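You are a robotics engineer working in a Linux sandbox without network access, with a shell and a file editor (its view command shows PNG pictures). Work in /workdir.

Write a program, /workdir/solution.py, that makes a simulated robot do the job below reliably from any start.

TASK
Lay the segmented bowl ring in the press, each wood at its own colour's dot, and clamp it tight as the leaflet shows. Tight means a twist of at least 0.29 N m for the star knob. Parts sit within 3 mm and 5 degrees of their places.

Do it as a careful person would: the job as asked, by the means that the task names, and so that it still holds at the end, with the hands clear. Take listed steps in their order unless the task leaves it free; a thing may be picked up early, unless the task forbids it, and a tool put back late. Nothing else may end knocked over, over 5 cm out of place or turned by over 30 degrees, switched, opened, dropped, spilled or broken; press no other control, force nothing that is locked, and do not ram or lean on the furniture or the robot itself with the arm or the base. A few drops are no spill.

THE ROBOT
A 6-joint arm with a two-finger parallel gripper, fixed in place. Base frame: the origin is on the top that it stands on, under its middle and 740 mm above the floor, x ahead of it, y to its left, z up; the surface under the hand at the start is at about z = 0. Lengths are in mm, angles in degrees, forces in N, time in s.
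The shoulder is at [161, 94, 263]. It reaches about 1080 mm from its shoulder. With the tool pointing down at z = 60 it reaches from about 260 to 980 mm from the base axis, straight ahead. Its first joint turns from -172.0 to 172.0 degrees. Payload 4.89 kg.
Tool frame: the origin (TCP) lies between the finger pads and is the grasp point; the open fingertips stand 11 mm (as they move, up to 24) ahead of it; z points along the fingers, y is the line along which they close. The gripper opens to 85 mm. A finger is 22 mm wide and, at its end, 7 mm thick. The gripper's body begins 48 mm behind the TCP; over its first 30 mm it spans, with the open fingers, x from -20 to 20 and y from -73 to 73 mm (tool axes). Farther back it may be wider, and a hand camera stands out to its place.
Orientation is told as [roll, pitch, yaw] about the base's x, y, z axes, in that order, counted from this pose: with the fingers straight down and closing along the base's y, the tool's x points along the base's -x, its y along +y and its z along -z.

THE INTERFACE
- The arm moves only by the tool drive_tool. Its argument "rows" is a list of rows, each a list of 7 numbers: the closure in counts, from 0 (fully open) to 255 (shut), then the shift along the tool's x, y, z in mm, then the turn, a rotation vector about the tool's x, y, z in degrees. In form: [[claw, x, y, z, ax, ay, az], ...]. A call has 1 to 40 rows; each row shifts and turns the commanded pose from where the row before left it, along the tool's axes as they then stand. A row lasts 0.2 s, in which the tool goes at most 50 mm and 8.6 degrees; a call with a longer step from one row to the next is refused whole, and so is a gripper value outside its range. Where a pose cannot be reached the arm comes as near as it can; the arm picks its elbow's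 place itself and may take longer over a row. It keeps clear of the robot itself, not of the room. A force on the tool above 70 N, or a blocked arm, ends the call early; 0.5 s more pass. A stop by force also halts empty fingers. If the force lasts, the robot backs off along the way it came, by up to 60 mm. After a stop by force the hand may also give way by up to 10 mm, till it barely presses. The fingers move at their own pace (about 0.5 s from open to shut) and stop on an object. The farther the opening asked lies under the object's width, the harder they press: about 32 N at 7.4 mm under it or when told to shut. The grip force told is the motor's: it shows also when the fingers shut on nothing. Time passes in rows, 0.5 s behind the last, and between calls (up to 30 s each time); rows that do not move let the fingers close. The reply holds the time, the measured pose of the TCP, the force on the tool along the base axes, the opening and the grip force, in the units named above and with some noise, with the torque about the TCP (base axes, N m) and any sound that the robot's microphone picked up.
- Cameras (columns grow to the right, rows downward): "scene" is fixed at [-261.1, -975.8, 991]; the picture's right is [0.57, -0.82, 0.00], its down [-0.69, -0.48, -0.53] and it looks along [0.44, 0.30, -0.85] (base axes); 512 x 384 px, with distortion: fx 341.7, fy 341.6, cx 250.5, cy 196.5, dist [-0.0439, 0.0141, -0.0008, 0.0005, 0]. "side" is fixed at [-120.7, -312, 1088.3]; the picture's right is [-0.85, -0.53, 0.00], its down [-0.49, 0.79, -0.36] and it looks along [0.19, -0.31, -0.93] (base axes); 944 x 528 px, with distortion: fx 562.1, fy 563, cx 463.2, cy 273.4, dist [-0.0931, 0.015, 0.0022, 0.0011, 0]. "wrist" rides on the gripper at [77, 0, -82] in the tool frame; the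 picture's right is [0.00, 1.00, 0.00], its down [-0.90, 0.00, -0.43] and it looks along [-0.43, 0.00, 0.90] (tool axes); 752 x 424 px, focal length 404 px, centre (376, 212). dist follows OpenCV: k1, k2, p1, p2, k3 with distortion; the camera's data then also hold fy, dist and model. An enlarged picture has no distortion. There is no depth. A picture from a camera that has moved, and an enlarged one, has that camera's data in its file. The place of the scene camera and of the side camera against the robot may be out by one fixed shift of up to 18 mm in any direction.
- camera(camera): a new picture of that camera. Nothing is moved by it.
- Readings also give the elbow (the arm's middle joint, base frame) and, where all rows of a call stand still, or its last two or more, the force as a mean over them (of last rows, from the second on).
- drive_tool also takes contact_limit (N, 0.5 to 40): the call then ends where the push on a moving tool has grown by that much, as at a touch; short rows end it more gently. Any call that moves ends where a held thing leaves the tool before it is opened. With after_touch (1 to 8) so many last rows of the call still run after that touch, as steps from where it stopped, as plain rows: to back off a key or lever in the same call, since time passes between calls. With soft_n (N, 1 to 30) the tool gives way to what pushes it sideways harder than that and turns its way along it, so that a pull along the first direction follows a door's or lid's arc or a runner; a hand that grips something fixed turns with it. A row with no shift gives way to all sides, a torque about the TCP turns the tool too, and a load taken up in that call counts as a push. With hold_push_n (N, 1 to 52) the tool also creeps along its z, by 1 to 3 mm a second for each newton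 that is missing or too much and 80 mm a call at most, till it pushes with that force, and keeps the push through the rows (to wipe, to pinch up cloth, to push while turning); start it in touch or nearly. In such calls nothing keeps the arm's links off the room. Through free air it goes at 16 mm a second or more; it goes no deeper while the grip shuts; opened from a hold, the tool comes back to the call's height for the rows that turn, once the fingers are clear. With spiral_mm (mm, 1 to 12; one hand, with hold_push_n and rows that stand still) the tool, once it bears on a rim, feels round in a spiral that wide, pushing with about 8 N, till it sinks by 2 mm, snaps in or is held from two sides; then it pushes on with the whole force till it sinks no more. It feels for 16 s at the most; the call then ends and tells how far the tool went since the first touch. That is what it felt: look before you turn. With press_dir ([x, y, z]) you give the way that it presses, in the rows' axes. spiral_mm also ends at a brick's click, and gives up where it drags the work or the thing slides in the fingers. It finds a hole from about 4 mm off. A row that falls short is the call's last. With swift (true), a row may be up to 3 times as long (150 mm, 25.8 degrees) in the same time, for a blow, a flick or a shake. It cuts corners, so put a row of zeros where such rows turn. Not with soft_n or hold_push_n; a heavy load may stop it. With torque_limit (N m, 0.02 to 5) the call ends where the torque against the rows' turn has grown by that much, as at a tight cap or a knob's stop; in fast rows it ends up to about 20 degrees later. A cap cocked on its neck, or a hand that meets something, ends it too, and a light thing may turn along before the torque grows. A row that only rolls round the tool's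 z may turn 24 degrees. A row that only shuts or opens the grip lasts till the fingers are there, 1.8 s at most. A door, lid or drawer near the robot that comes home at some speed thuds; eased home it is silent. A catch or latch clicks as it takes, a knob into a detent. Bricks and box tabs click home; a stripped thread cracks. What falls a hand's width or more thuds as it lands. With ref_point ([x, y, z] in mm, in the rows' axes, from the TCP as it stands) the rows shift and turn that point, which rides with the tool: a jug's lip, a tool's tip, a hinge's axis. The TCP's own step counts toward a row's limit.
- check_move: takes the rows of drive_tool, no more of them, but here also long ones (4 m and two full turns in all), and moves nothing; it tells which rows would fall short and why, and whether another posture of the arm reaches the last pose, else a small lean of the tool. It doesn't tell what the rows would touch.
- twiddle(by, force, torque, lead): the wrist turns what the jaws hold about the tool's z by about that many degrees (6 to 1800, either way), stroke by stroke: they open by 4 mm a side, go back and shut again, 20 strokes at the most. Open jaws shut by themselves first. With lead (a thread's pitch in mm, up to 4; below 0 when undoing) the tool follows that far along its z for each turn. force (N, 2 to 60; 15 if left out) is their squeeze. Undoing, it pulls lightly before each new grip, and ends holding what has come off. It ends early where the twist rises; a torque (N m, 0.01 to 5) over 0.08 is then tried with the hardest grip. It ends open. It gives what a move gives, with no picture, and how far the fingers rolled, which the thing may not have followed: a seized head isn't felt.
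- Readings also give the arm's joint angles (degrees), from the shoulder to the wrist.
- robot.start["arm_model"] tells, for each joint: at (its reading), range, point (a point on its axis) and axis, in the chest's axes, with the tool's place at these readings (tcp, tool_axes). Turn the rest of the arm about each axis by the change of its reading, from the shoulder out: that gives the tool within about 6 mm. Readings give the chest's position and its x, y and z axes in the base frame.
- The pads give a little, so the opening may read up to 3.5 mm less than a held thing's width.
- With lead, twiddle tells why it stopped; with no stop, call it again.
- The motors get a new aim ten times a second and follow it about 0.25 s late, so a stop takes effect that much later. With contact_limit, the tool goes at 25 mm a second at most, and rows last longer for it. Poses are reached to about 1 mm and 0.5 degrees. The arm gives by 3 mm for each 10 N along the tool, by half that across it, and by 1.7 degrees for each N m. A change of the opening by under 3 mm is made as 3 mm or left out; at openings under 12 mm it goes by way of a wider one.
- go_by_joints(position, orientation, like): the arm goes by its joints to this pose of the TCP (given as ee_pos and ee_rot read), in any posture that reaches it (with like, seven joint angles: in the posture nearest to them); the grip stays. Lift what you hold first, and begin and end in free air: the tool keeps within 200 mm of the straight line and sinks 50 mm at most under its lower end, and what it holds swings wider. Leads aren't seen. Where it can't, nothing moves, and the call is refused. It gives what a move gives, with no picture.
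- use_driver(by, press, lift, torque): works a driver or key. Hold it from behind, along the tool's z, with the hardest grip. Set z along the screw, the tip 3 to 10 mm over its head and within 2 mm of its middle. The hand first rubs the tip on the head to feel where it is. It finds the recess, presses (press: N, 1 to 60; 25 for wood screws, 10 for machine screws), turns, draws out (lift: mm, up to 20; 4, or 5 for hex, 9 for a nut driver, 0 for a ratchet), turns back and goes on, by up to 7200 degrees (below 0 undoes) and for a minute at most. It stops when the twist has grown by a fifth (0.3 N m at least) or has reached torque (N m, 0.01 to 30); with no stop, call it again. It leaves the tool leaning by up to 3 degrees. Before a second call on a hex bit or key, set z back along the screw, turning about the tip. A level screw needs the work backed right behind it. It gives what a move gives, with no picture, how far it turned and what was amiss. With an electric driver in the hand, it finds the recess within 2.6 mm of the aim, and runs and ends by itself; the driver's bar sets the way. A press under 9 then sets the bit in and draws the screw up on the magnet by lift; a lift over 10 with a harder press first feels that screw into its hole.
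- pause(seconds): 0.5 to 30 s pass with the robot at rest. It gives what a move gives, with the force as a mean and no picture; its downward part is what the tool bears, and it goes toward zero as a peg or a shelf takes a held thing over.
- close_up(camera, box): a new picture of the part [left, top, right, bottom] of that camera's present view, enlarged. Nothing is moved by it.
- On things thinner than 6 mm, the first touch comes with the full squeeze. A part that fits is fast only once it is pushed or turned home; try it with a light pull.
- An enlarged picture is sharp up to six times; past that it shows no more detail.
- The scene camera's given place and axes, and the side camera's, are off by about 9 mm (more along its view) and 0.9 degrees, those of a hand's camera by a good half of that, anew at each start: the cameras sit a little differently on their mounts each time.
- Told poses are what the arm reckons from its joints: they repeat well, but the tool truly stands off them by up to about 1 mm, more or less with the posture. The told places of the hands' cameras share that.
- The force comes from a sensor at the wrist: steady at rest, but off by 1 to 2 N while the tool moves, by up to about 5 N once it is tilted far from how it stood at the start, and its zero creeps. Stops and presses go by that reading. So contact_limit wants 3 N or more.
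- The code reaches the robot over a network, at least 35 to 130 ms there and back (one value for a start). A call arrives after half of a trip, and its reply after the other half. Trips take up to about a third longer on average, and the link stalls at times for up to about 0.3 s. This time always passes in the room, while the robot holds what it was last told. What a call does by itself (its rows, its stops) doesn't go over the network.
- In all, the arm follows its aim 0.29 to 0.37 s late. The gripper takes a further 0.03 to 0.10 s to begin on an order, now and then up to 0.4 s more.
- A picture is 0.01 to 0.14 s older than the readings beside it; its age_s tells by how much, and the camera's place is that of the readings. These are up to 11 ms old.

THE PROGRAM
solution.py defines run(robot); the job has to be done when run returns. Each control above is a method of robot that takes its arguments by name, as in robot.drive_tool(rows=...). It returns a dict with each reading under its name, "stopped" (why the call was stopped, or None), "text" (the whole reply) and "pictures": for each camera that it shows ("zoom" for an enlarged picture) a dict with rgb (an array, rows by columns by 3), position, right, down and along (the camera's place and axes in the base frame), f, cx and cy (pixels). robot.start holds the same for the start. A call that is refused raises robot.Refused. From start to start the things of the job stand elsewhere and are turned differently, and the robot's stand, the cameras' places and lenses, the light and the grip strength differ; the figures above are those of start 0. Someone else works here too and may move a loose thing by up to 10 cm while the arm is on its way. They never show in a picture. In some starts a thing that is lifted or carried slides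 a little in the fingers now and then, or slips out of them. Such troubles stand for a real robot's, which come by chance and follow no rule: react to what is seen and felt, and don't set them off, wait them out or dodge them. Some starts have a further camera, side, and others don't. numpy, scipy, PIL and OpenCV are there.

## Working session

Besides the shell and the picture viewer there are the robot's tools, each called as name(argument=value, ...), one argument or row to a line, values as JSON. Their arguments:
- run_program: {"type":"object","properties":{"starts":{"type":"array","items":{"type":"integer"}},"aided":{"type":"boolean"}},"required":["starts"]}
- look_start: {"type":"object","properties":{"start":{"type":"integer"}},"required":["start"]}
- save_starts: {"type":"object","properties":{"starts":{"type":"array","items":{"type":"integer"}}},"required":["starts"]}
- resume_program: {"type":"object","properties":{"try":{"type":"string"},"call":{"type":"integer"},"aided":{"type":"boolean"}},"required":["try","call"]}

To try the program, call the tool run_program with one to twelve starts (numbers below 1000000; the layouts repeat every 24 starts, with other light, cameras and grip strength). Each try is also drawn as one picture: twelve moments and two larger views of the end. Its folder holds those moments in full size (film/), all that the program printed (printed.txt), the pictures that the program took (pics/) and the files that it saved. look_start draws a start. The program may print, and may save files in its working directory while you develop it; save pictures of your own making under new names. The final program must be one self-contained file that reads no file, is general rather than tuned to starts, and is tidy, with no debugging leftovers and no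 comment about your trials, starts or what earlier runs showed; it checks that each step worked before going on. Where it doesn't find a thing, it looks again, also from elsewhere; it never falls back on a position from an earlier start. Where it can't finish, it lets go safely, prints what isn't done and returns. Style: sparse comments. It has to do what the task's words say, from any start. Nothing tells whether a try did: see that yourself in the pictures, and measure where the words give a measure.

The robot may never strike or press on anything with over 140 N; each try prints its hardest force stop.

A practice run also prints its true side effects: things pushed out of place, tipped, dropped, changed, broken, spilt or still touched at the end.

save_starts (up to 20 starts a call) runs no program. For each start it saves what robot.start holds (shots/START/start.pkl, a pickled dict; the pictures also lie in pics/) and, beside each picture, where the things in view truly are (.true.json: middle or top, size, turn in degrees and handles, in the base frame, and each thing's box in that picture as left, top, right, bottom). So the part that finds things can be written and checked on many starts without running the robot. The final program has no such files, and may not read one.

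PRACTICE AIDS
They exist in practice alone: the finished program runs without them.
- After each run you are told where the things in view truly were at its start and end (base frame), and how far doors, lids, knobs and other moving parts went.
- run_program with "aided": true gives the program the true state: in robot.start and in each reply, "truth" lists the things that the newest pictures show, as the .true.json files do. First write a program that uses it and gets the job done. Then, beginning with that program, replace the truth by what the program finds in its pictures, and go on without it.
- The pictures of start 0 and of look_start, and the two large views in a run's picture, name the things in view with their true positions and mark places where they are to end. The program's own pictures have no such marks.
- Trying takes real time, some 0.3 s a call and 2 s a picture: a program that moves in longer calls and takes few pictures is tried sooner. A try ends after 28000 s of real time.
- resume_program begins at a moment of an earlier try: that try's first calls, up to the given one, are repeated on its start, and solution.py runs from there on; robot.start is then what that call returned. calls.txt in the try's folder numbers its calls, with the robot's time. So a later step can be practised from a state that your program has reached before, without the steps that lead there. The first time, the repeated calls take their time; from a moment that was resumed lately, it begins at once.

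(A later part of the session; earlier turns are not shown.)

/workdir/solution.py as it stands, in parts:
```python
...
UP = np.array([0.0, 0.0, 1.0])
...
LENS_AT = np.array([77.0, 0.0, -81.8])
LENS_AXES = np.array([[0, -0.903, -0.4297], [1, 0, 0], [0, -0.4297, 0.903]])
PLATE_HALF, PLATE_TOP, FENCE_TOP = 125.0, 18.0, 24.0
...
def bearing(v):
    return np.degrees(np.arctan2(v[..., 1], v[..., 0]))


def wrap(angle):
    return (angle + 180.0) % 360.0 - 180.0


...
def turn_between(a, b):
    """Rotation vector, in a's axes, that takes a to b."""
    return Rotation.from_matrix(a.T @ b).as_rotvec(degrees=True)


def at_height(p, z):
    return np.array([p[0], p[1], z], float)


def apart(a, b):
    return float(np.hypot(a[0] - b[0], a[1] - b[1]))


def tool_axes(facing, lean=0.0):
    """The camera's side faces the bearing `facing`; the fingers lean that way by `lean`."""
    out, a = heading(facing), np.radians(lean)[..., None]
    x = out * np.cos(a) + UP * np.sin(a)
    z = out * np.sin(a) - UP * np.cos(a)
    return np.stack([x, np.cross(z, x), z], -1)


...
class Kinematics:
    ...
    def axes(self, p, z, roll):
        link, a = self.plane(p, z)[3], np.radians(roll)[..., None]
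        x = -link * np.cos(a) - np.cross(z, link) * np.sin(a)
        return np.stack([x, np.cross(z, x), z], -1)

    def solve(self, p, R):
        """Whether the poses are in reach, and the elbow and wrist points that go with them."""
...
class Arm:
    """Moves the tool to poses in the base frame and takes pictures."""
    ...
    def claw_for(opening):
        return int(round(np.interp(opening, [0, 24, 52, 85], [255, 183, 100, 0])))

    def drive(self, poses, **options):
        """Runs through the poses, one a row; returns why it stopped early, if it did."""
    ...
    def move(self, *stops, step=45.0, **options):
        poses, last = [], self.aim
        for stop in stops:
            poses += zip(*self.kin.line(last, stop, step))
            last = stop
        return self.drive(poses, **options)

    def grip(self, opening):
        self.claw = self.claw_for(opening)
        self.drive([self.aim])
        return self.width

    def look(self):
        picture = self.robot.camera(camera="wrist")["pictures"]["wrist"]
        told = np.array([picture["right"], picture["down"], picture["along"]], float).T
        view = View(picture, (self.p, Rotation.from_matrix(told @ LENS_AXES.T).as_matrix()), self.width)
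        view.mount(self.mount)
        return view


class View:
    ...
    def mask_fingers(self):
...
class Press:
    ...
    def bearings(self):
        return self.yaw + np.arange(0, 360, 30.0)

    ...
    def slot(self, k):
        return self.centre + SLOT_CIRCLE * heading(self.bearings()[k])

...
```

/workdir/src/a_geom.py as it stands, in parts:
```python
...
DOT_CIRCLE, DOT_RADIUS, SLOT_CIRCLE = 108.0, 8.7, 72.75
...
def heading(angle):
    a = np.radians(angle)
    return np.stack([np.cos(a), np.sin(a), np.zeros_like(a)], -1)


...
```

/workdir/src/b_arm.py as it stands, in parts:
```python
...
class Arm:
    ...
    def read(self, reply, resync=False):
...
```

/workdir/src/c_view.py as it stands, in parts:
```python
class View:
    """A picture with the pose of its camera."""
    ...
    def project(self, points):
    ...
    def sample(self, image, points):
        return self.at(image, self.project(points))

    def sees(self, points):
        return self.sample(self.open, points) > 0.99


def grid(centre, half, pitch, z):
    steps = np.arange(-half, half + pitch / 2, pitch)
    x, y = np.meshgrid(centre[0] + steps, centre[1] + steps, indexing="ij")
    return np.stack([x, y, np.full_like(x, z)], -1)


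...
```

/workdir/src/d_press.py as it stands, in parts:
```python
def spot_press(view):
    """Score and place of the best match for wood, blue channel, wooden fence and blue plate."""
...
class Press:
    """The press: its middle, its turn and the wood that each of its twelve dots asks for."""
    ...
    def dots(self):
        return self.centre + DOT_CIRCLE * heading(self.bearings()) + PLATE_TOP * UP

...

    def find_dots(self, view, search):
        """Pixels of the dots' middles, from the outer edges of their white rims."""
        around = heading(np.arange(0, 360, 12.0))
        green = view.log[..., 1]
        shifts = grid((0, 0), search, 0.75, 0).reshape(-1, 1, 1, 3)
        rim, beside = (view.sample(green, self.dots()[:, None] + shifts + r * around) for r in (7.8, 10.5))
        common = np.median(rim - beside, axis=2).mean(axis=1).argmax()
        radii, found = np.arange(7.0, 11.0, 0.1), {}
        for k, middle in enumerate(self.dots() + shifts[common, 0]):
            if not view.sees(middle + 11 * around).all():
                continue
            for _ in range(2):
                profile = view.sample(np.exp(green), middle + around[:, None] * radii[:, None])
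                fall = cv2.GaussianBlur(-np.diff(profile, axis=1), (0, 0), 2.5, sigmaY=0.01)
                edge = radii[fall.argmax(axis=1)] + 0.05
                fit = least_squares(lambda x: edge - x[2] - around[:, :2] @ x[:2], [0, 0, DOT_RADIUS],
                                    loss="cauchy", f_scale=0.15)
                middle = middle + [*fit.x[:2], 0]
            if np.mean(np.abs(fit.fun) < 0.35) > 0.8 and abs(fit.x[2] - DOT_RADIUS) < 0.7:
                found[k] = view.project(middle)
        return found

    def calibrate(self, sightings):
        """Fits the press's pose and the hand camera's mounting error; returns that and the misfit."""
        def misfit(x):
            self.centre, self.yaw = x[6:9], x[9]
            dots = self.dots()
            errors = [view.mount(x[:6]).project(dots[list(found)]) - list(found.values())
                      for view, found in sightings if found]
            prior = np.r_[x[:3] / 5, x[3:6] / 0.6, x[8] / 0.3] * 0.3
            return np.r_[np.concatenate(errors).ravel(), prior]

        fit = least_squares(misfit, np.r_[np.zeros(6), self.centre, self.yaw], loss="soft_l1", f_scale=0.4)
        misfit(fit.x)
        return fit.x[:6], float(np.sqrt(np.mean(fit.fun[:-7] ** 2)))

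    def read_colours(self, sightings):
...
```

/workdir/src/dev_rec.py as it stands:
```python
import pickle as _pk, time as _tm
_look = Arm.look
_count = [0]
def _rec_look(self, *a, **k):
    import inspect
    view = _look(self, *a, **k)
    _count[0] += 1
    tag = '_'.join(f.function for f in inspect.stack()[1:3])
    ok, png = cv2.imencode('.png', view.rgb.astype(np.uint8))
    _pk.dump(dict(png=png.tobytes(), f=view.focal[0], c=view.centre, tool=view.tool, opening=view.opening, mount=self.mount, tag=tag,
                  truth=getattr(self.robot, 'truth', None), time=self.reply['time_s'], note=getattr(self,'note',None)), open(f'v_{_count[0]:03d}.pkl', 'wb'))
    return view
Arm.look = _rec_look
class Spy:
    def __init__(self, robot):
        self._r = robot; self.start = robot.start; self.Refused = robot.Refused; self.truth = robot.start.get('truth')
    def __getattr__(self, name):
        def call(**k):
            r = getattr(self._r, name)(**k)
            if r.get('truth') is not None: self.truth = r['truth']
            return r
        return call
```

```bash
cd /workdir && ls runs/008_start24 runs/008_start24/pics | head -70; cat shots/0/pics/000_scene.true.json | head -80; cat tmp/sheet.py
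```

```text
runs/008_start24:
calls.txt
film
film.png
known.pkl
pics
printed.txt
solution.py
v_001.pkl
v_002.pkl
v_003.pkl
v_004.pkl
v_005.pkl
v_006.pkl
v_007.pkl
v_008.pkl
v_009.pkl
v_010.pkl
v_011.pkl
v_012.pkl
v_013.pkl
v_014.pkl
v_015.pkl
v_016.pkl
v_017.pkl
v_018.pkl

runs/008_start24/pics:
000_scene.json
000_scene.png
000_side.json
000_side.png
000_wrist.json
000_wrist.png
002_wrist.json
002_wrist.png
005_wrist.json
005_wrist.png
007_wrist.json
007_wrist.png
010_wrist.json
010_wrist.png
012_wrist.json
012_wrist.png
015_wrist.json
015_wrist.png
018_wrist.json
018_wrist.png
020_wrist.json
020_wrist.png
023_wrist.json
023_wrist.png
025_wrist.json
025_wrist.png
028_wrist.json
028_wrist.png
031_wrist.json
031_wrist.png
033_wrist.json
033_wrist.png
036_wrist.json
036_wrist.png
039_wrist.json
039_wrist.png
042_wrist.json
042_wrist.png
044_wrist.json
044_wrist.png
047_wrist.json
047_wrist.png
{"time_s": 0.0, "things": [{"name": "maple segment", "centre": [205.0, -798.0, 11.0], "size": [24.0, 45.0, 22.0], "yaw": 91.0, "tilt": 0, "foot_top_z": [0.0, 22.0], "box": [290, 221, 303, 236]}, {"name": "walnut segment", "centre": [71.0, -793.0, 11.0], "size": [24.0, 45.0, 22.0], "yaw": 58.0, "tilt": 0, "foot_top_z": [0.0, 22.0], "box": [265, 254, 280, 269]}, {"name": "maple segment", "centre": [336.0, -869.0, 11.0], "size": [24.0, 45.0, 22.0], "yaw": -129.0, "tilt": 0, "foot_top_z": [0.0, 22.0], "box": [329, 205, 345, 217]}, {"name": "padauk segment", "centre": [398.0, -715.0, 11.0], "size": [24.0, 45.0, 22.0], "yaw": 105.0, "tilt": 0, "foot_top_z": [0.0, 22.0], "box": [300, 169, 310, 182]}, {"name": "maple segment", "centre": [271.0, -719.0, 11.0], "size": [24.0, 45.0, 22.0], "yaw": -178.0, "tilt": 0, "foot_top_z": [0.0, 22.0], "box": [279, 196, 293, 210]}, {"name": "walnut segment",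 "centre": [284.0, -807.0, 11.0], "size": [24.0, 45.0, 22.0], "yaw": 71.0, "tilt": 0, "foot_top_z": [0.0, 22.0], "box": [304, 206, 318, 219]}, {"name": "maple segment", "centre": [389.0, -798.0, 11.0], "size": [24.0, 45.0, 22.0], "yaw": -158.0, "tilt": 0, "foot_top_z": [0.0, 22.0], "box": [318, 184, 332, 195]}, {"name": "padauk segment", "centre": [87.0, -716.0, 11.0], "size": [24.0, 45.0, 22.0], "yaw": -65.0, "tilt": 0, "foot_top_z": [0.0, 22.0], "box": [251, 237, 260, 253]}, {"name": "maple segment", "centre": [184.0, -731.0, 11.0], "size": [24.0, 45.0, 22.0], "yaw": -90.0, "tilt": 0, "foot_top_z": [0.0, 22.0], "box": [270, 217, 283, 232]}, {"name": "walnut segment", "centre": [29.0, -858.0, 11.0], "size": [24.0, 45.0, 22.0], "yaw": -34.0, "tilt": 0, "foot_top_z": [0.0, 22.0], "box": [278, 275, 291, 292]}, {"name": "maple segment", "centre": [473.0, -935.0, 11.0], "size": [24.0, 45.0, 22.0], "yaw": -59.0, "tilt": 0, "foot_top_z": [0.0, 22.0], "box": [367, 185, 377, 199]}, {"name": "padauk segment", "centre": [200.0, -970.0, 11.0], "size": [24.0, 45.0, 22.0], "yaw": -156.0, "tilt": 0, "foot_top_z": [0.0, 22.0], "box": [337, 254, 354, 266]}, {"name": "pressure disc", "centre": [322.0, -314.0, 16.0], "size": [152.0, 152.0, 32.0], "yaw": 84.0, "tilt": 0, "foot_top_z": [0.0, 32.0], "box": [182, 126, 222, 158]}, {"name": "steel collar", "centre": [45.0, -597.0, 5.0], "size": [34.0, 34.0, 10.0], "yaw": 79.0, "tilt": 0, "foot_top_z": [0.0, 10.0], "box": [211, 230, 222, 241]}, {"name": "star knob", "centre": [109.0, -242.0, 12.0], "size": [50.0, 50.0, 24.0], "yaw": -113.0, "tilt": 0, "foot_top_z": [0.0, 24.0], "box": [141, 163, 156, 175]}, {"name": "green pencil", "centre": [369.0, -65.0, 86.0], "size": [8.0, 8.0, 160.0], "yaw": 90.0, "tilt": 1, "foot_top_z": [6.0, 166.0], "box":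 [151, 76, 161, 101]}]}import cv2,numpy as np,glob,sys
out,cols=sys.argv[1],int(sys.argv[2]); sc=float(sys.argv[3]); f=sys.argv[4:]
ims=[]
for x in f:
    im=cv2.imread(x); im=cv2.resize(im,None,fx=sc,fy=sc,interpolation=cv2.INTER_AREA if sc<1 else cv2.INTER_CUBIC)
    cv2.putText(im,x.split('/')[-1][:-4],(4,14),0,0.5,(0,255,255),1); ims.append(im)
H=max(i.shape[0] for i in ims); W=max(i.shape[1] for i in ims)
ims=[np.pad(i,((0,H-i.shape[0]),(0,W-i.shape[1]),(0,0))) for i in ims]
while len(ims)%cols: ims.append(ims[0]*0)
cv2.imwrite(out,np.vstack([np.hstack(ims[i:i+cols]) for i in range(0,len(ims),cols)]))
```

View /workdir/start0/pics/000_side.png

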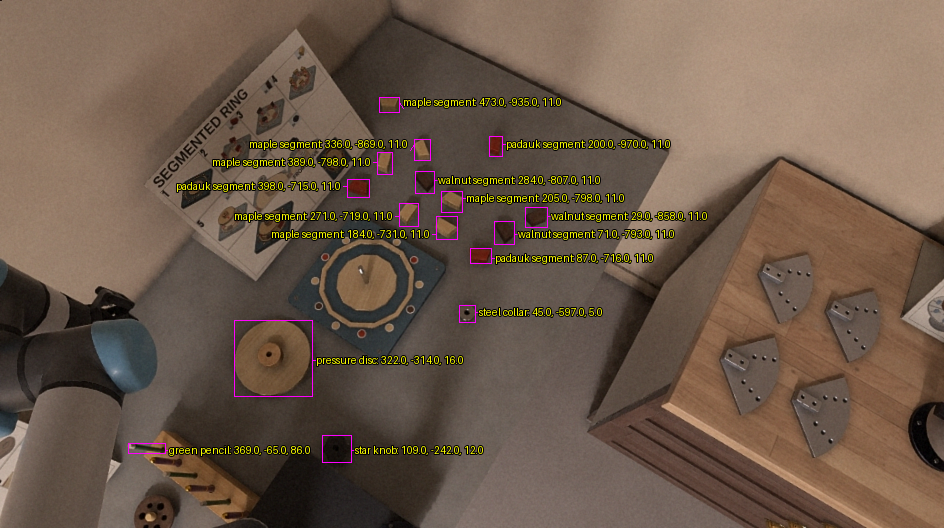

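View /workdir/start0/pics/000_scene.png

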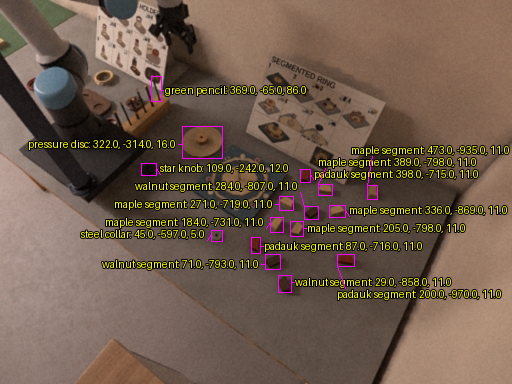

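```bash
cd /workdir && python tmp/sheet.py tmp/a.png 3 0.66 $(ls runs/008_start24/pics/*wrist.png | sed -n 2,19p)
```

```text
(no output)
```

View /workdir/tmp/a.png

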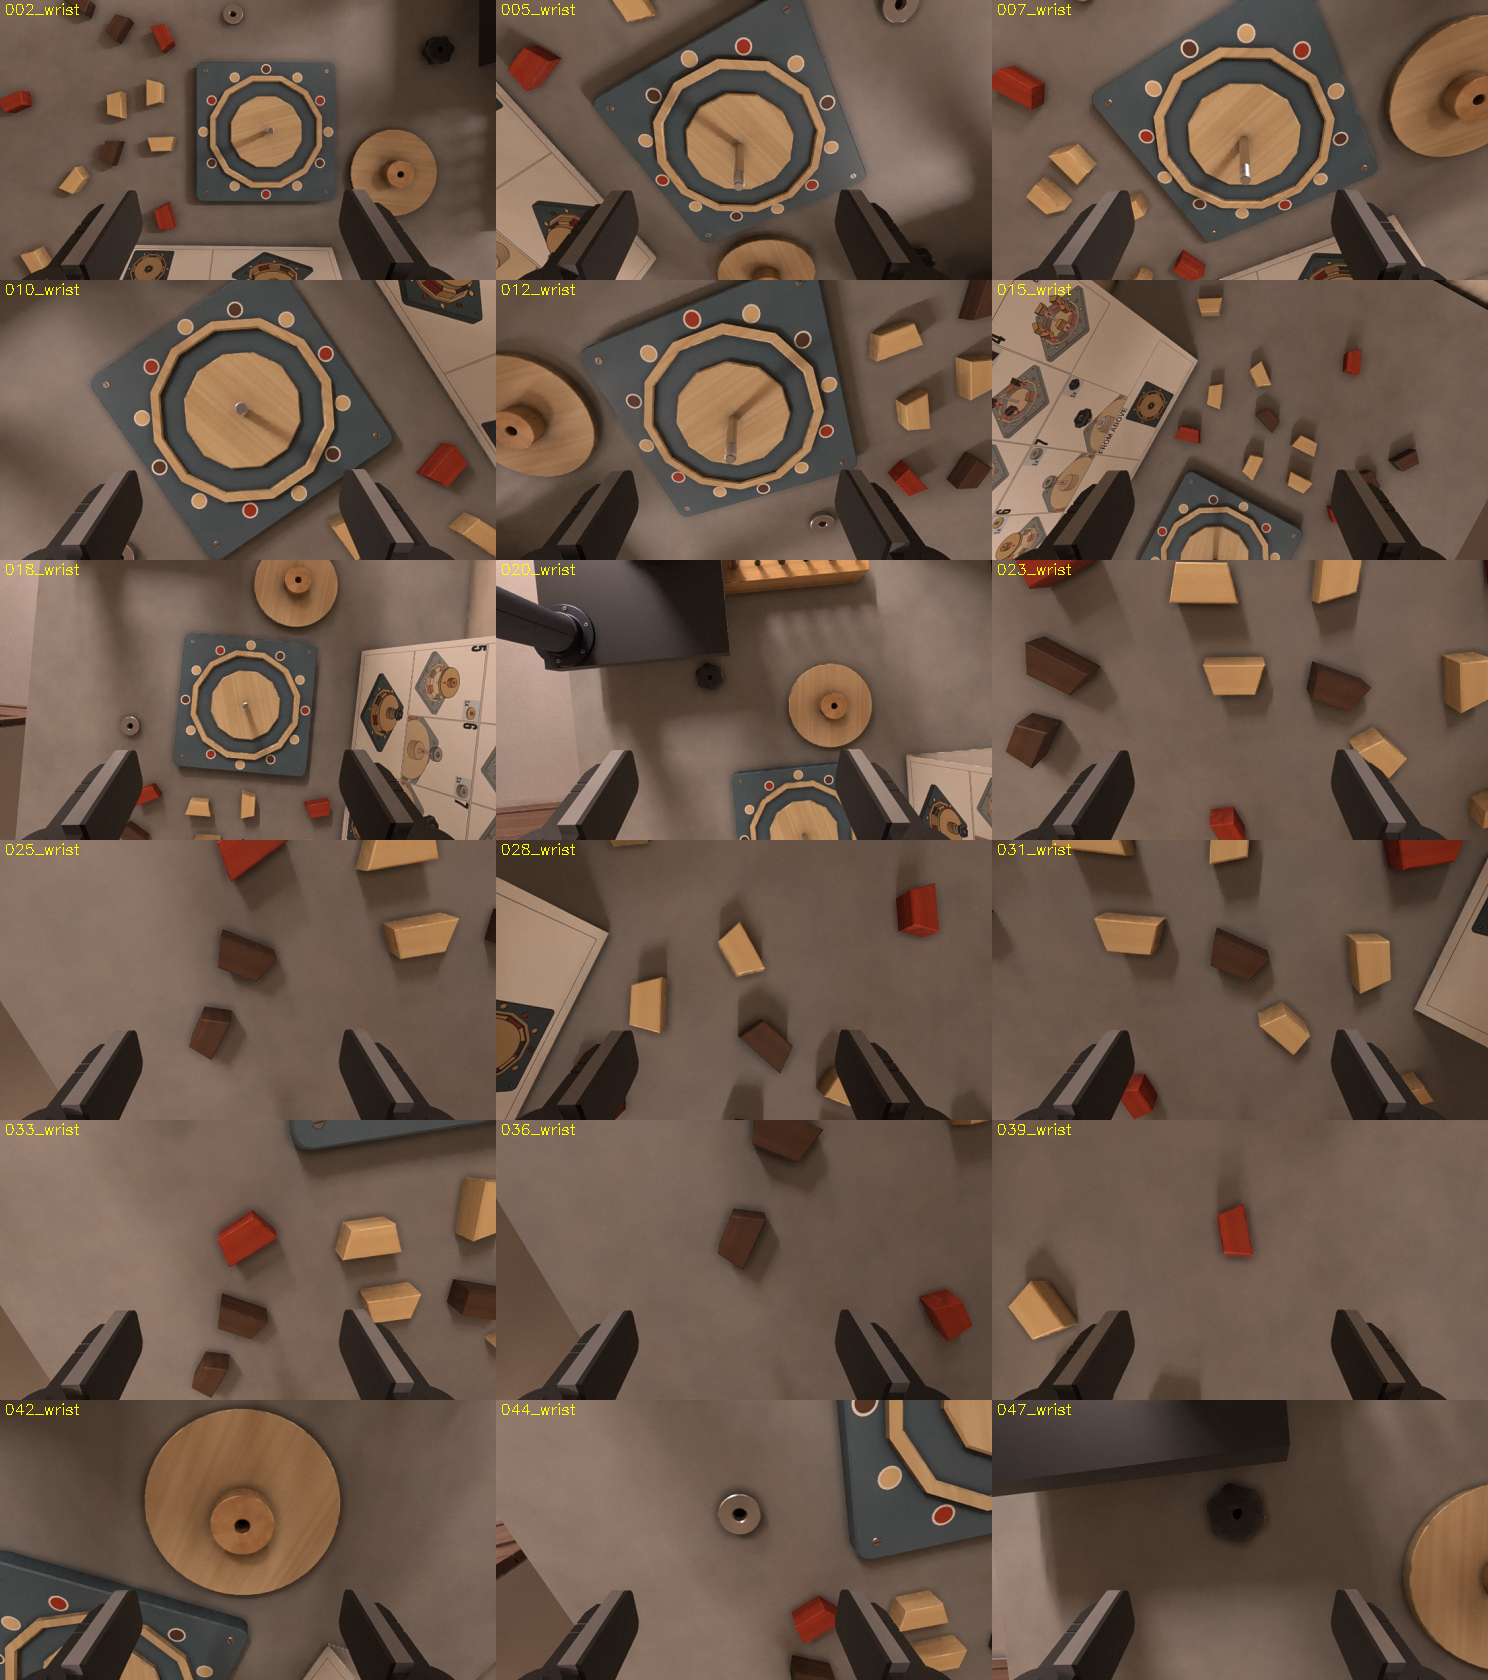

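```bash
cd /workdir && cat > tmp/lib.py <<'EOF'
import glob, pickle, sys, time
import numpy as np, cv2
np.set_printoptions(precision=2, suppress=True, linewidth=180)
_src = ''.join(open(f).read() for f in sorted(glob.glob('/workdir/src/[a-z]_*.py')))
open('/workdir/tmp/_all.py','w').write(_src)
exec(compile(_src, '/workdir/tmp/_all.py', 'exec'))
def load(f, mount=None):
    d = pickle.load(open(f, 'rb'))
    rgb = cv2.imdecode(np.frombuffer(d['png'], np.uint8), 1)
    v = View(dict(rgb=rgb, f=d['f'], cx=d['c'][0], cy=d['c'][1], position=[0,0,0], right=[1,0,0], down=[0,1,0], along=[0,0,1]), d['tool'], d['opening'])
    v.mount(d['mount'] if mount is None else mount); v.meta = d
    return v
def show(view, scale=1):
    im = view.rgb.astype(np.uint8)[..., ::-1].copy()
    return cv2.resize(im, None, fx=scale, fy=scale, interpolation=cv2.INTER_CUBIC) if scale != 1 else im
def poly(im, px, col=(0,255,0), scale=1, closed=True):
    cv2.polylines(im, [np.round(((np.asarray(px)+0.5)*scale-0.5)*16).astype(np.int32)], closed, col, 1, cv2.LINE_AA, 4)
def tile(ims, cols, out='/workdir/tmp/a.png'):
    H=max(i.shape[0] for i in ims); W=max(i.shape[1] for i in ims)
    ims=[np.pad(i,((0,H-i.shape[0]),(0,W-i.shape[1]),(0,0))) for i in ims]
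    while len(ims)%cols: ims.append(ims[0]*0)
    cv2.imwrite(out,np.vstack([np.hstack(ims[i:i+cols]) for i in range(0,len(ims),cols)]))
EOF
python - <<'EOF'
import re
s=open('/workdir/src/d_press.py').read()
a=s.index('    def find_dots'); b=s.index('    def calibrate')
s=s[:a]+'''    def find_dots(self, view, search):
        """Pixels of the dots' middles, from the outer edges of their white rims."""
        around, green = heading(np.arange(0, 360, 12.0)), view.log[..., 1]

        def rim_contrast(middles):
            rim, beside = (view.sample(green, middles[..., None, :] + r * around[::2]) for r in (7.8, 10.8))
            return np.median(np.clip(rim - beside, -1, 1), axis=-1)

        shifts = grid((0, 0), search, 1.0, 0).reshape(-1, 1, 3)
        common = shifts[rim_contrast(self.dots() + shifts).mean(axis=1).argmax()]
        radii, found = np.arange(7.0, 11.0, 0.1), {}
        for k, middle in enumerate(self.dots() + common):
            near = grid(middle, 3, 0.5, middle[2]).reshape(-1, 3)
            middle = near[rim_contrast(near).argmax()]
            if not view.sees(middle + 11 * around).all():
                continue
            for _ in range(2):
                profile = view.sample(view.rgb[..., 1], middle + around[:, None] * radii[:, None])
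                fall = cv2.GaussianBlur(-np.diff(profile, axis=1), (0, 0), 3.5, sigmaY=0.01)
                edge = radii[fall.argmax(axis=1)] + 0.05
                fit = least_squares(lambda x: edge - x[2] - around[:, :2] @ x[:2], [0, 0, DOT_RADIUS],
                                    loss="cauchy", f_scale=0.15)
                middle = middle + [*fit.x[:2], 0]
            if np.mean(np.abs(fit.fun) < 0.35) > 0.8 and abs(fit.x[2] - DOT_RADIUS) < 0.9:
                found[k] = view.project(middle)
        return found

'''+s[b:]
open('/workdir/src/d_press.py','w').write(s)
EOF
cat > tmp/t2.py <<'EOF'
from lib import *
out={}
for s in (24,28,33,41,44):
    fs=sorted(glob.glob(f'/workdir/runs/008_start{s}/v_*.pkl'))
    v=load(fs[0],np.zeros(6)); sc,c=spot_press(v); press=Press(v,c); mount=np.zeros(6)
    sight=[]; t=time.time()
    for f in fs[1:5]:
        v=load(f,mount); sight.append((v,press.find_dots(v,20)))
        mount,err=press.calibrate(sight)
    print(s,[len(x[1]) for x in sight],mount,round(err,3),press.centre,round(press.yaw,2),press.read_colours(sight),[w[0] for w in press.woods],round(time.time()-t,1))
    out[s]=(mount,vars(press))
pickle.dump(out,open('/workdir/tmp/cal.pkl','wb'))
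EOF
cd tmp && python t2.py
```

```text
24 [12, 12, 12, 12] [-2.21  2.8   2.08 -0.27  0.42  0.45] 0.171 [ 250.45 -539.82    0.33] -0.32 True ['p', 'm', 'w', 'm', 'p', 'm', 'w', 'm', 'p', 'm', 'w', 'm'] 1.1
28 [12, 12, 12, 12] [-2.81 -2.54  3.69  0.15  0.16 -0.5 ] 0.204 [ 299.78 -541.13    0.89] 0.09 True ['p', 'm', 'w', 'm', 'p', 'm', 'w', 'm', 'p', 'm', 'w', 'm'] 1.1
33 [12, 12, 12, 12] [ 1.24 -4.6  -5.86 -0.23 -0.16 -0.14] 0.174 [ 628.52 -205.22   -0.1 ] 15.02 True ['m', 'p', 'm', 'w', 'm', 'p', 'm', 'w', 'm', 'p', 'm', 'w'] 1.2
41 [12, 12, 12, 12] [-6.38  1.33  2.62  0.34 -0.01  0.35] 0.117 [ 300.71 -439.62    0.05] -0.28 True ['p', 'm', 'w', 'm', 'p', 'm', 'w', 'm', 'p', 'm', 'w', 'm'] 1.0
44 [8, 12, 12, 12] [  1.91  -0.13 -11.54  -0.05  -0.13   0.24] 0.144 [ 665.16 -241.4     1.13] 14.72 True ['m', 'p', 'm', 'w', 'm', 'p', 'm', 'w', 'm', 'p', 'm', 'w'] 1.1
```

```bash
cd /workdir && cat > src/dev_try1.py <<'EOF'
def run(robot):
    robot = Spy(robot)
    arm = Arm(robot); kin = arm.kin
    things = [dict(t) for t in robot.start['truth']]
    score, centre = spot_press(View(robot.start['pictures']['scene']))
    def cam_pose(target, distance, roll, lean):
        facing = bearing(target - kin.root) + 165 - roll
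        for _ in range(3):
            R = tool_axes(np.array(facing), np.array(float(lean)))
            p = target - R @ (LENS_AT + distance * LENS_AXES[:, 2])
            facing -= wrap(roll - kin.roll(p, R))
        return p, R
    def go(*stops, **k):
        r = arm.move(*stops, **k)
        if r: print('  STOP', r, arm.p.round(1), arm.force)
        return r
    go((at_height(arm.p, 400), arm.R), cam_pose(centre, 480, -70, 25))
    view = arm.look(); view.mask_fingers()
    score, centre = spot_press(view)
    press = Press(view, centre)
    sight = []
    for roll, lean, dist in ((-150, 0, 310), (-60, 0, 300), (30, 25, 290), (120, 0, 300)):
        go(cam_pose(press.centre + PLATE_TOP * UP, dist, roll, lean))
        view = arm.look(); view.mask_fingers()
        sight.append((view, press.find_dots(view, 20)))
        arm.mount, err = press.calibrate(sight)
    press.read_colours(sight)
    print(arm.mount.round(2), err, press.centre.round(2), press.yaw)
    _pk.dump((things, vars(press), arm.mount, robot.start['arm_model'], robot.start['chest position']), open('known.pkl', 'wb'))
    down = lambda a: tool_axes(np.array(float(a)), np.array(0.0))
    for wood in ('padauk', 'walnut', 'maple'):
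        for k in [k for k in range(12) if press.woods[k] == wood]:
            best = None
            for t in things:
                if not t['name'].startswith(wood) or t.get('done'): continue
                for s in (90, -90):
                    p, R = at_height(t['centre'], 31.7), down(t['yaw'] + s)
                    q, Q = at_height(press.slot(k), 49.7), down(press.bearings()[k] + s)
                    if kin.solve(at_height(p, 110), R)[0] and kin.solve(q, Q)[0]:
                        c = abs(kin.roll(p, R)) + abs(kin.roll(q, Q)) + apart(p, q)
                        if best is None or c < best[0]: best = (c, t, p, R, q, Q)
            if best is None: print('none for', k); continue
            _, t, p, R, q, Q = best; t['done'] = True
            arm.claw = arm.claw_for(42)
            go((at_height(arm.aim[0], 150), arm.aim[1]), (at_height(p, 150), R), (at_height(p, 100), R))
            arm.note = ('hover', wood, k); arm.look()
            go((at_height(p, 55), R)); go((p, R), step=5, contact_limit=6)
            w = arm.grip(0)
            go((at_height(p, 150), R), (at_height(q, 150), Q), (at_height(q, 62), Q))
            arm.note = ('held', wood, k); arm.look()
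            print(wood, k, 'w', w, arm.width, 'hover err', (arm.p - at_height(q, 62)).round(2))
            r = go((q - 2 * UP, Q), step=2, contact_limit=6)
            if arm.p[2] > q[2] + 1.5:
                r = arm.drive([arm.aim] * 3, hold_push_n=12, spiral_mm=2)
                print('  spiral', arm.reply['text'][:300].replace('\n', ' '), arm.p.round(1))
            arm.note = ('in', wood, k); arm.look()
            arm.grip(32)
            go((at_height(arm.aim[0], 90), Q))
            arm.note = ('after', wood, k); arm.look()
    robot.close_up(camera='scene', box=[150, 60, 330, 220])
EOF
cat src/[a-d]_*.py src/dev_rec.py src/dev_try1.py > solution.py
```

```text
(no output)
```

run_program(
  starts=[24],
  aided=true,
)

```text
start 24: the program ran to its end; ended at 213 s after 133 calls; force stops 0; side effects: none; picture: runs/009_start24/film.png
truly, at the start (base frame, mm): maple segment middle [205.0, -798.0, 11.0], turned 91.0 degrees; walnut segment middle [71.0, -793.0, 11.0], turned 58.0 degrees; maple segment middle [336.0, -869.0, 11.0], turned -129.0 degrees; padauk segment middle [398.0, -715.0, 11.0], turned 105.0 degrees; maple segment middle [271.0, -719.0, 11.0], turned -178.0 degrees; walnut segment middle [284.0, -807.0, 11.0], turned 71.0 degrees; maple segment middle [389.0, -798.0, 11.0], turned -158.0 degrees; padauk segment middle [87.0, -716.0, 11.0], turned -65.0 degrees; maple segment middle [184.0, -731.0, 11.0], turned -90.0 degrees; walnut segment middle [29.0, -858.0, 11.0], turned -34.0 degrees; maple segment middle [473.0, -935.0, 11.0], turned -59.0 degrees; padauk segment middle [200.0, -970.0, 11.0], turned -156.0 degrees; pressure disc middle [322.0, -314.0, 16.0], turned 84.0 degrees; steel collar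 middle [45.0, -597.0, 5.0], turned 79.0 degrees; star knob middle [109.0, -242.0, 12.0], turned -113.0 degrees; green pencil middle [289.0, -65.0, 86.0], turned 90.0 degrees
truly, at the end (base frame, mm): maple segment middle [187.0, -576.0, 29.0], turned -150.0 degrees; walnut segment middle [177.0, -539.0, 29.0], turned 180.0 degrees; maple segment middle [250.0, -613.0, 29.0], turned -90.0 degrees; padauk segment middle [323.0, -541.0, 29.0], turned 0.0 degrees; maple segment middle [251.0, -467.0, 29.0], turned 90.0 degrees; walnut segment middle [287.0, -477.0, 29.0], turned 60.0 degrees; maple segment middle [187.0, -503.0, 29.0], turned 150.0 degrees; padauk segment middle [214.0, -476.0, 29.0], turned 119.0 degrees; maple segment middle [314.0, -503.0, 29.0], turned 30.0 degrees; walnut segment middle [288.0, -602.0, 29.0], turned -60.0 degrees; maple segment middle [473.0, -935.0, 11.0], turned -59.0 degrees; padauk segment middle [200.0, -970.0, 11.0], turned -156.0 degrees; pressure disc middle [322.0, -314.0, 16.0], turned 84.0 degrees; steel collar middle [45.0, -597.0, 5.0], turned 79.0 degrees; star knob middle [109.0, -242.0, 12.0], turned -113.0 degrees; segment press leaflet middle [548.0, -633.0, 133.0], turned -91.0 degrees
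nut 2 w 24.0 24.0 hover err [-0.47  0.64 -0.3 ]
  STOP stopped in row 8: the force on the tool changed by as much as was asked; the commanded pose now lies on the row's line, as far along as the tool got [ 286.6 -476.5   50.2] [0.3 0.  0.7]
walnut 6 w 24.0 24.0 hover err [ 0.82 -0.32 -0.6 ]
  STOP stopped in row 8: the force on the tool changed by as much as was asked; the commanded pose now lies on the row's line, as far along as the tool got [ 177.6 -540.2   51.7] [-0.6  0.5 -0.2]
  spiral time_s: 95.5 ee_pos: [176.4, -538.6, 50.0] ee_rot: [1.0, 0.0, -90.0] wrist_force: [1.6, -0.3, 0.9] mean force: [-0.36, 0.93, 7.43] torque: [-0.02, -0.03, -0.02] grip_width: 24.0 gripper_force: 39.2 joint angles: [-92.3, 31.9, 0.0, 115.9, 147.8, 89.0, -2.3] elbow: [58.1, -224.9, 624.1] joints allow a [ 176.4 -538.6   50. ]
walnut 10 w 24.0 24.0 hover err [ 0.16  0.25 -0.6 ]
  STOP stopped in row 8: the force on the tool changed by as much as was asked; the commanded pose now lies on the row's line, as far along as the tool got [ 286.5 -602.7   52.7] [-1.2  0.5  1.1]
  spiral time_s: 128.7 ee_pos: [286.6, -601.8, 49.8] ee_rot: [0.7, 0.6, -150.3] wrist_force: [1.3, 0.1, 7.4] mean force: [-1.44, 0.71, 7.76] torque: [-0.06, 0.13, 0.15] grip_width: 24.0 gripper_force: 40.1 joint angles: [-81.7, 39.8, 0.0, 99.7, 140.0, 89.1, 68.6] elbow: [105.7, -268.0, 589.1] joints allow a  [ 286.6 -601.8   49.8]
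  STOP fell short [ 285.7 -600.9   84. ] [ 0.2  0.1 -0.1]
maple 1 w 24.0 24.0 hover err [ 0.22 -0.22  0.4 ]
  STOP stopped in row 8: the force on the tool changed by as much as was asked; the commanded pose now lies on the row's line, as far along as the tool got [ 314.  -503.5   49.6] [0.2 0.3 1. ]
maple 3 w 24.0 24.0 hover err [ 0.57  0.24 -0.2 ]
  STOP stopped in row 8: the force on the tool changed by as much as was asked; the commanded pose now lies on the row's line, as far along as the tool got [ 251.4 -467.3   49.8] [0.3 0.1 1. ]
maple 5 w 24.0 24.0 hover err [ 0.02  0.25 -1.2 ]
  STOP stopped in row 8: the force on the tool changed by as much as was asked; the commanded pose now lies on the row's line, as far along as the tool got [ 187.4 -503.4   50.3] [-0.1  0.1  1.3]
maple 7 w 24.0 24.0 hover err [-0.47  0.3  -0.3 ]
  STOP stopped in row 8: the force on the tool changed by as much as was asked; the commanded pose now lies on the row's line, as far along as the tool got [ 186.9 -575.8   49.6] [-0.1  0.2  1.1]
maple 9 w 24.0 24.0 hover err [-0.62 -0.06  0.2 ]
none for 11
```

```bash
cd /workdir && head -12 runs/009_start24/printed.txt | cut -c1-250; cd tmp; cat > t3.py <<'EOF'
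from lib import *
ims=[]
for f in sorted(glob.glob('/workdir/runs/009_start24/v_*.pkl')):
    v=load(f); n=v.meta['note']
    if n and (n[1],n[2]) in (('padauk',0),('walnut',6),('maple',5)) and n[0]!='hover':
        ims.append(show(v))
ims=[ims[i] for i in (0,1,3,5,6,8)]
tile(ims,2)
EOF
python t3.py
```

```text
[-2.39  2.69  2.2  -0.24  0.45  0.39] 0.13026442225313697 [ 2.5043e+02 -5.3979e+02  1.1000e-01] -0.24056103830380732
padauk 0 w 24.0 24.0 hover err [-0.28  0.3  -0.4 ]
  STOP stopped in row 8: the force on the tool changed by as much as was asked; the commanded pose now lies on the row's line, as far along as the tool got [ 322.9 -540.    49.4] [-0.2  0.2  0.6]
padauk 4 w 24.0 24.0 hover err [-0.32  0.23 -0.5 ]
  STOP stopped in row 8: the force on the tool changed by as much as was asked; the commanded pose now lies on the row's line, as far along as the tool got [ 214.1 -476.7   49.8] [0.1 0.  0.1]
none for 8
walnut 2 w 24.0 24.0 hover err [-0.47  0.64 -0.3 ]
  STOP stopped in row 8: the force on the tool changed by as much as was asked; the commanded pose now lies on the row's line, as far along as the tool got [ 286.6 -476.5   50.2] [0.3 0.  0.7]
walnut 6 w 24.0 24.0 hover err [ 0.82 -0.32 -0.6 ]
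  STOP stopped in row 8: the force on the tool changed by as much as was asked; the commanded pose now lies on the row's line, as far along as the tool got [ 177.6 -540.2   51.7] [-0.6  0.5 -0.2]
  spiral time_s: 95.5 ee_pos: [176.4, -538.6, 50.0] ee_rot: [1.0, 0.0, -90.0] wrist_force: [1.6, -0.3, 0.9] mean force: [-0.36, 0.93, 7.43] torque: [-0.02, -0.03, -0.02] grip_width: 24.0 gripper_force: 39.2 joint angles: [-92.3, 31.9, 0.0, 115.9, 147
walnut 10 w 24.0 24.0 hover err [ 0.16  0.25 -0.6 ]
```

View /workdir/tmp/a.png

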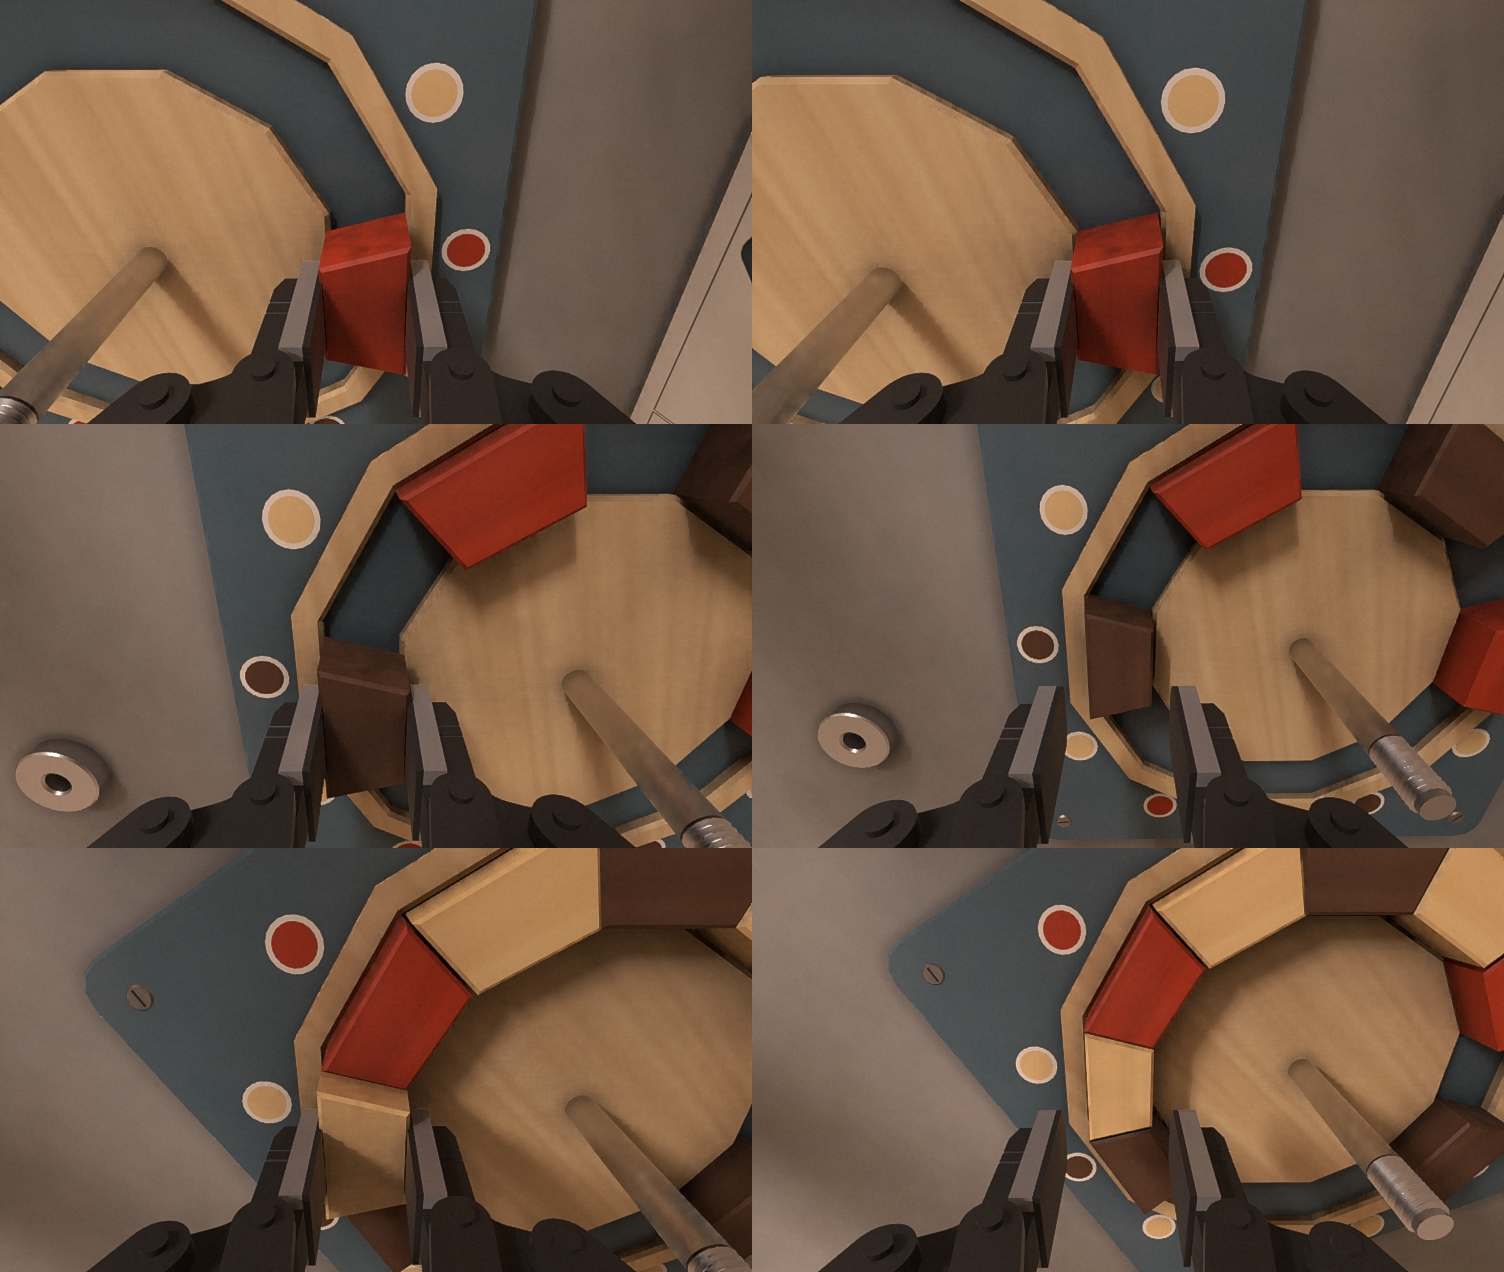

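```bash
cd /workdir && tail -3 runs/009_start24/calls.txt | cut -c1-200; cat > src/dev_try2.py <<'EOF'
def run(robot):
    robot = Spy(robot)
    things, pv, mount, am, chest = _pk.load(open('/workdir/runs/009_start24/known.pkl', 'rb'))
    st = robot.pause(seconds=0.5); st['arm_model'] = am; st['chest position'] = chest; robot.start = st
    arm = Arm(robot); kin = arm.kin; arm.mount = mount
    press = Press.__new__(Press); vars(press).update(pv)
    def go(*stops, **k):
        r = arm.move(*stops, **k)
        if r: print('  STOP', r[:40], arm.p.round(1), arm.force)
        return r
    def settle():
        want = arm.aim
        for _ in range(2):
            arm.drive([arm.aim]*2)
            print('  err', (arm.p - want[0]).round(2), turn_between(want[1], arm.R).round(2))
    down = lambda a: tool_axes(np.array(float(a)), np.array(0.0))
    for name, z, opening, base in (('pressure disc', 37, 66, 40), ('steel collar', 26, 54, 72), ('star knob', 28, 72, 94)):
        t = [t for t in things if t['name'] == name][0]
        p = at_height(t['centre'], z); R = kin.axes(p, -UP, np.array(100.0 if 'knob' not in name else 170.0))
        q = at_height(press.centre, z + base); Q = kin.axes(q, -UP, np.array(0.0))
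        arm.claw = arm.claw_for(opening)
        go((at_height(arm.aim[0], 170), arm.aim[1]), (at_height(p, 170), R), (at_height(p, 100), R))
        arm.note = ('hover', name); arm.look()
        go((at_height(p, 60), R)); go((p, R), step=5, contact_limit=6)
        w = arm.grip(0)
        go((at_height(p, 170), R), (at_height(q, 170), Q), (at_height(q, z + 108), Q))
        settle()
        arm.note = ('held', name); arm.look()
        print(name, 'w', w, arm.width, arm.force)
        r = go((q - 2 * UP, Q), step=3, contact_limit=6)
        if arm.p[2] > q[2] + 3.5:
            r = arm.drive([arm.aim] * 3, hold_push_n=10, spiral_mm=3)
            print('  spiral', arm.reply['text'][-300:].replace('\n', ' '), arm.p.round(1))
            r = go((q - 2 * UP, Q), step=3, contact_limit=6)
        arm.note = ('in', name); arm.look()
        if 'knob' in name:
            for i in range(8):
                rep = arm.read(robot.twiddle(by=1800, force=15, torque=0.4, lead=1.5), resync=True)
                print(rep['stopped'], rep['text'].replace('\n', ' | '), [k for k in rep])
                arm.note = ('twiddled', i); arm.look()
                print(robot.truth)
                if rep['stopped']: break
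        else:
            arm.grip(w + 12)
        go((at_height(arm.aim[0], 180), arm.aim[1]))
        arm.note = ('after', name); arm.look()
    robot.close_up(camera='side', box=[280, 180, 460, 340])
    robot.close_up(camera='scene', box=[190, 80, 310, 220])
EOF
cat src/[a-d]_*.py src/dev_rec.py src/dev_try2.py > solution.py
```

```text
131 212.7 s drive_tool
132 212.7 s camera
133 212.8 s close_up
```

resume_program(
  try="009_start24",
  call=132,
  aided=true,
)

```text
start 24: the program ran to its end; ended at 322 s after 50 calls; force stops 0; side effects: none; picture: runs/010_start24/film.png
truly, at the start (base frame, mm): maple segment middle [205.0, -798.0, 11.0], turned 91.0 degrees; walnut segment middle [71.0, -793.0, 11.0], turned 58.0 degrees; maple segment middle [336.0, -869.0, 11.0], turned -129.0 degrees; padauk segment middle [398.0, -715.0, 11.0], turned 105.0 degrees; maple segment middle [271.0, -719.0, 11.0], turned -178.0 degrees; walnut segment middle [284.0, -807.0, 11.0], turned 71.0 degrees; maple segment middle [389.0, -798.0, 11.0], turned -158.0 degrees; padauk segment middle [87.0, -716.0, 11.0], turned -65.0 degrees; maple segment middle [184.0, -731.0, 11.0], turned -90.0 degrees; walnut segment middle [29.0, -858.0, 11.0], turned -34.0 degrees; maple segment middle [473.0, -935.0, 11.0], turned -59.0 degrees; padauk segment middle [200.0, -970.0, 11.0], turned -156.0 degrees; pressure disc middle [322.0, -314.0, 16.0], turned 84.0 degrees; steel collar middle [45.0, -597.0, 5.0], turned 79.0 degrees; star knob middle [109.0, -242.0, 12.0], turned -113.0 degrees; green pencil middle [289.0, -65.0, 86.0], turned 90.0 degrees
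truly, at the end (base frame, mm): maple segment middle [187.0, -576.0, 29.0], turned -150.0 degrees; walnut segment middle [177.0, -539.0, 29.0], turned 180.0 degrees; maple segment middle [250.0, -613.0, 29.0], turned -90.0 degrees; padauk segment middle [323.0, -541.0, 29.0], turned 0.0 degrees; maple segment middle [251.0, -467.0, 29.0], turned 90.0 degrees; walnut segment middle [287.0, -477.0, 29.0], turned 60.0 degrees; maple segment middle [187.0, -503.0, 29.0], turned 150.0 degrees; padauk segment middle [214.0, -476.0, 29.0], turned 119.0 degrees; maple segment middle [314.0, -503.0, 29.0], turned 30.0 degrees; walnut segment middle [288.0, -602.0, 29.0], turned -60.0 degrees; maple segment middle [473.0, -935.0, 11.0], turned -59.0 degrees; padauk segment middle [200.0, -970.0, 11.0], turned -156.0 degrees; pressure disc middle [250.0, -540.0, 56.0], turned 169.0 degrees; steel collar middle [92.0, -538.0, 5.0], turned 68.0 degrees; star knob middle [109.0, -242.0, 12.0], turned -113.0 degrees; segment press leaflet middle [548.0, -633.0, 133.0], turned -91.0 degrees
d nothing ['stopped', 'text', 'time_s', 'ee_pos', 'ee_rot', 'wrist_force', 'mean force', 'torque', 'grip_width', 'gripper_force', 'joint angles', 'elbow', 'chest position', 'chest axes', 'fingers rolled', 'strokes', 'truth', 'pictures']
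[{'name': 'maple segment', 'centre': [187.0, -576.0, 29.0], 'size': [24.0, 45.0, 22.0], 'yaw': -150.0, 'tilt': 0, 'foot_top_z': [18.0, 40.0]}, {'name': 'walnut segment', 'centre': [177.0, -539.0, 29.0], 'size': [24.0, 45.0, 22.0], 'yaw': 180.0, 'tilt': 0, 'foot_top_z': [18.0, 40.0]}, {'name': 'maple segment', 'centre': [250.0, -613.0, 29.0], 'size': [24.0, 45.0, 22.0], 'yaw': -90.0, 'tilt': 0, 'foot_top_z': [18.0, 40.0]}, {'name': 'padauk segment', 'centre': [323.0, -541.0, 29.0], 'size': [24.0, 45.0, 22.0], 'yaw': 0.0, 'tilt': 0, 'foot_top_z': [18.0, 40.0]}, {'name': 'maple segment', 'centre': [251.0, -467.0, 29.0], 'size': [24.0, 45.0, 22.0], 'yaw': 90.0, 'tilt': 0, 'foot_top_z': [18.0, 40.0]}, {'name': 'walnut segment', 'centre': [287.0, -477.0, 29.0], 'size': [24.0, 45.0, 22.0], 'yaw': 60.0, 'tilt': 0, 'foot_top_z': [18.0, 40.0]}, {'name': 'maple segment', 'centre': [187.0, -503.0, 29.0], 'size': [24.0, 45.0, 22.0], 'yaw': 150.0, 'tilt': 0, 'foot_top_z': [18.0, 40.0]}, {'name': 'padauk segment', 'centre': [214.0, -476.0, 29.0], 'size': [24.0, 45.0, 22.0], 'yaw': 119.0, 'tilt': 0, 'foot_top_z': [18.0, 40.0]}, {'name': 'maple segment', 'centre': [314.0, -503.0, 29.0], 'size': [24.0, 45.0, 22.0], 'yaw': 30.0, 'tilt': 0, 'foot_top_z': [18.0, 40.0]}, {'name': 'walnut segment', 'centre': [288.0, -602.0, 29.0], 'size': [24.0, 45.0, 22.0], 'yaw': -60.0, 'tilt': 0, 'foot_top_z': [18.0, 40.0]}, {'name': 'maple segment', 'centre': [473.0, -935.0, 11.0], 'size': [24.0, 45.0, 22.0], 'yaw': -59.0, 'tilt': 0, 'foot_top_z': [0.0, 22.0]}, {'name': 'padauk segment', 'centre': [200.0, -970.0, 11.0], 'size': [24.0, 45.0, 22.0], 'yaw': -156.0, 'tilt': 0, 'foot_top_z': [0.0, 22.0]}, {'name': 'pressure disc', 'centre': [250.0, -540.0, 56.0], 'size': [152.0, 152.0, 32.0], 'yaw': 169.0, 'tilt':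 0, 'foot_top_z': [40.0, 72.0]}, {'name': 'steel collar', 'centre': [92.0, -538.0, 5.0], 'size': [34.0, 34.0, 10.0], 'yaw': 68.0, 'tilt': 0, 'foot_top_z': [0.0, 10.0]}, {'name': 'star knob', 'centre': [109.0, -242.0, 12.0], 'size': [50.0, 50.0, 24.0], 'yaw': -113.0, 'tilt': 0, 'foot_top_z': [0.0, 24.0]}, {'name': 'segment press leaflet', 'centre': [548.0, -633.0, 133.0], 'size': [420.0, 193.0, 265.0], 'yaw': -91.0, 'tilt': 0, 'foot_top_z': [0.0, 265.0]}]
```

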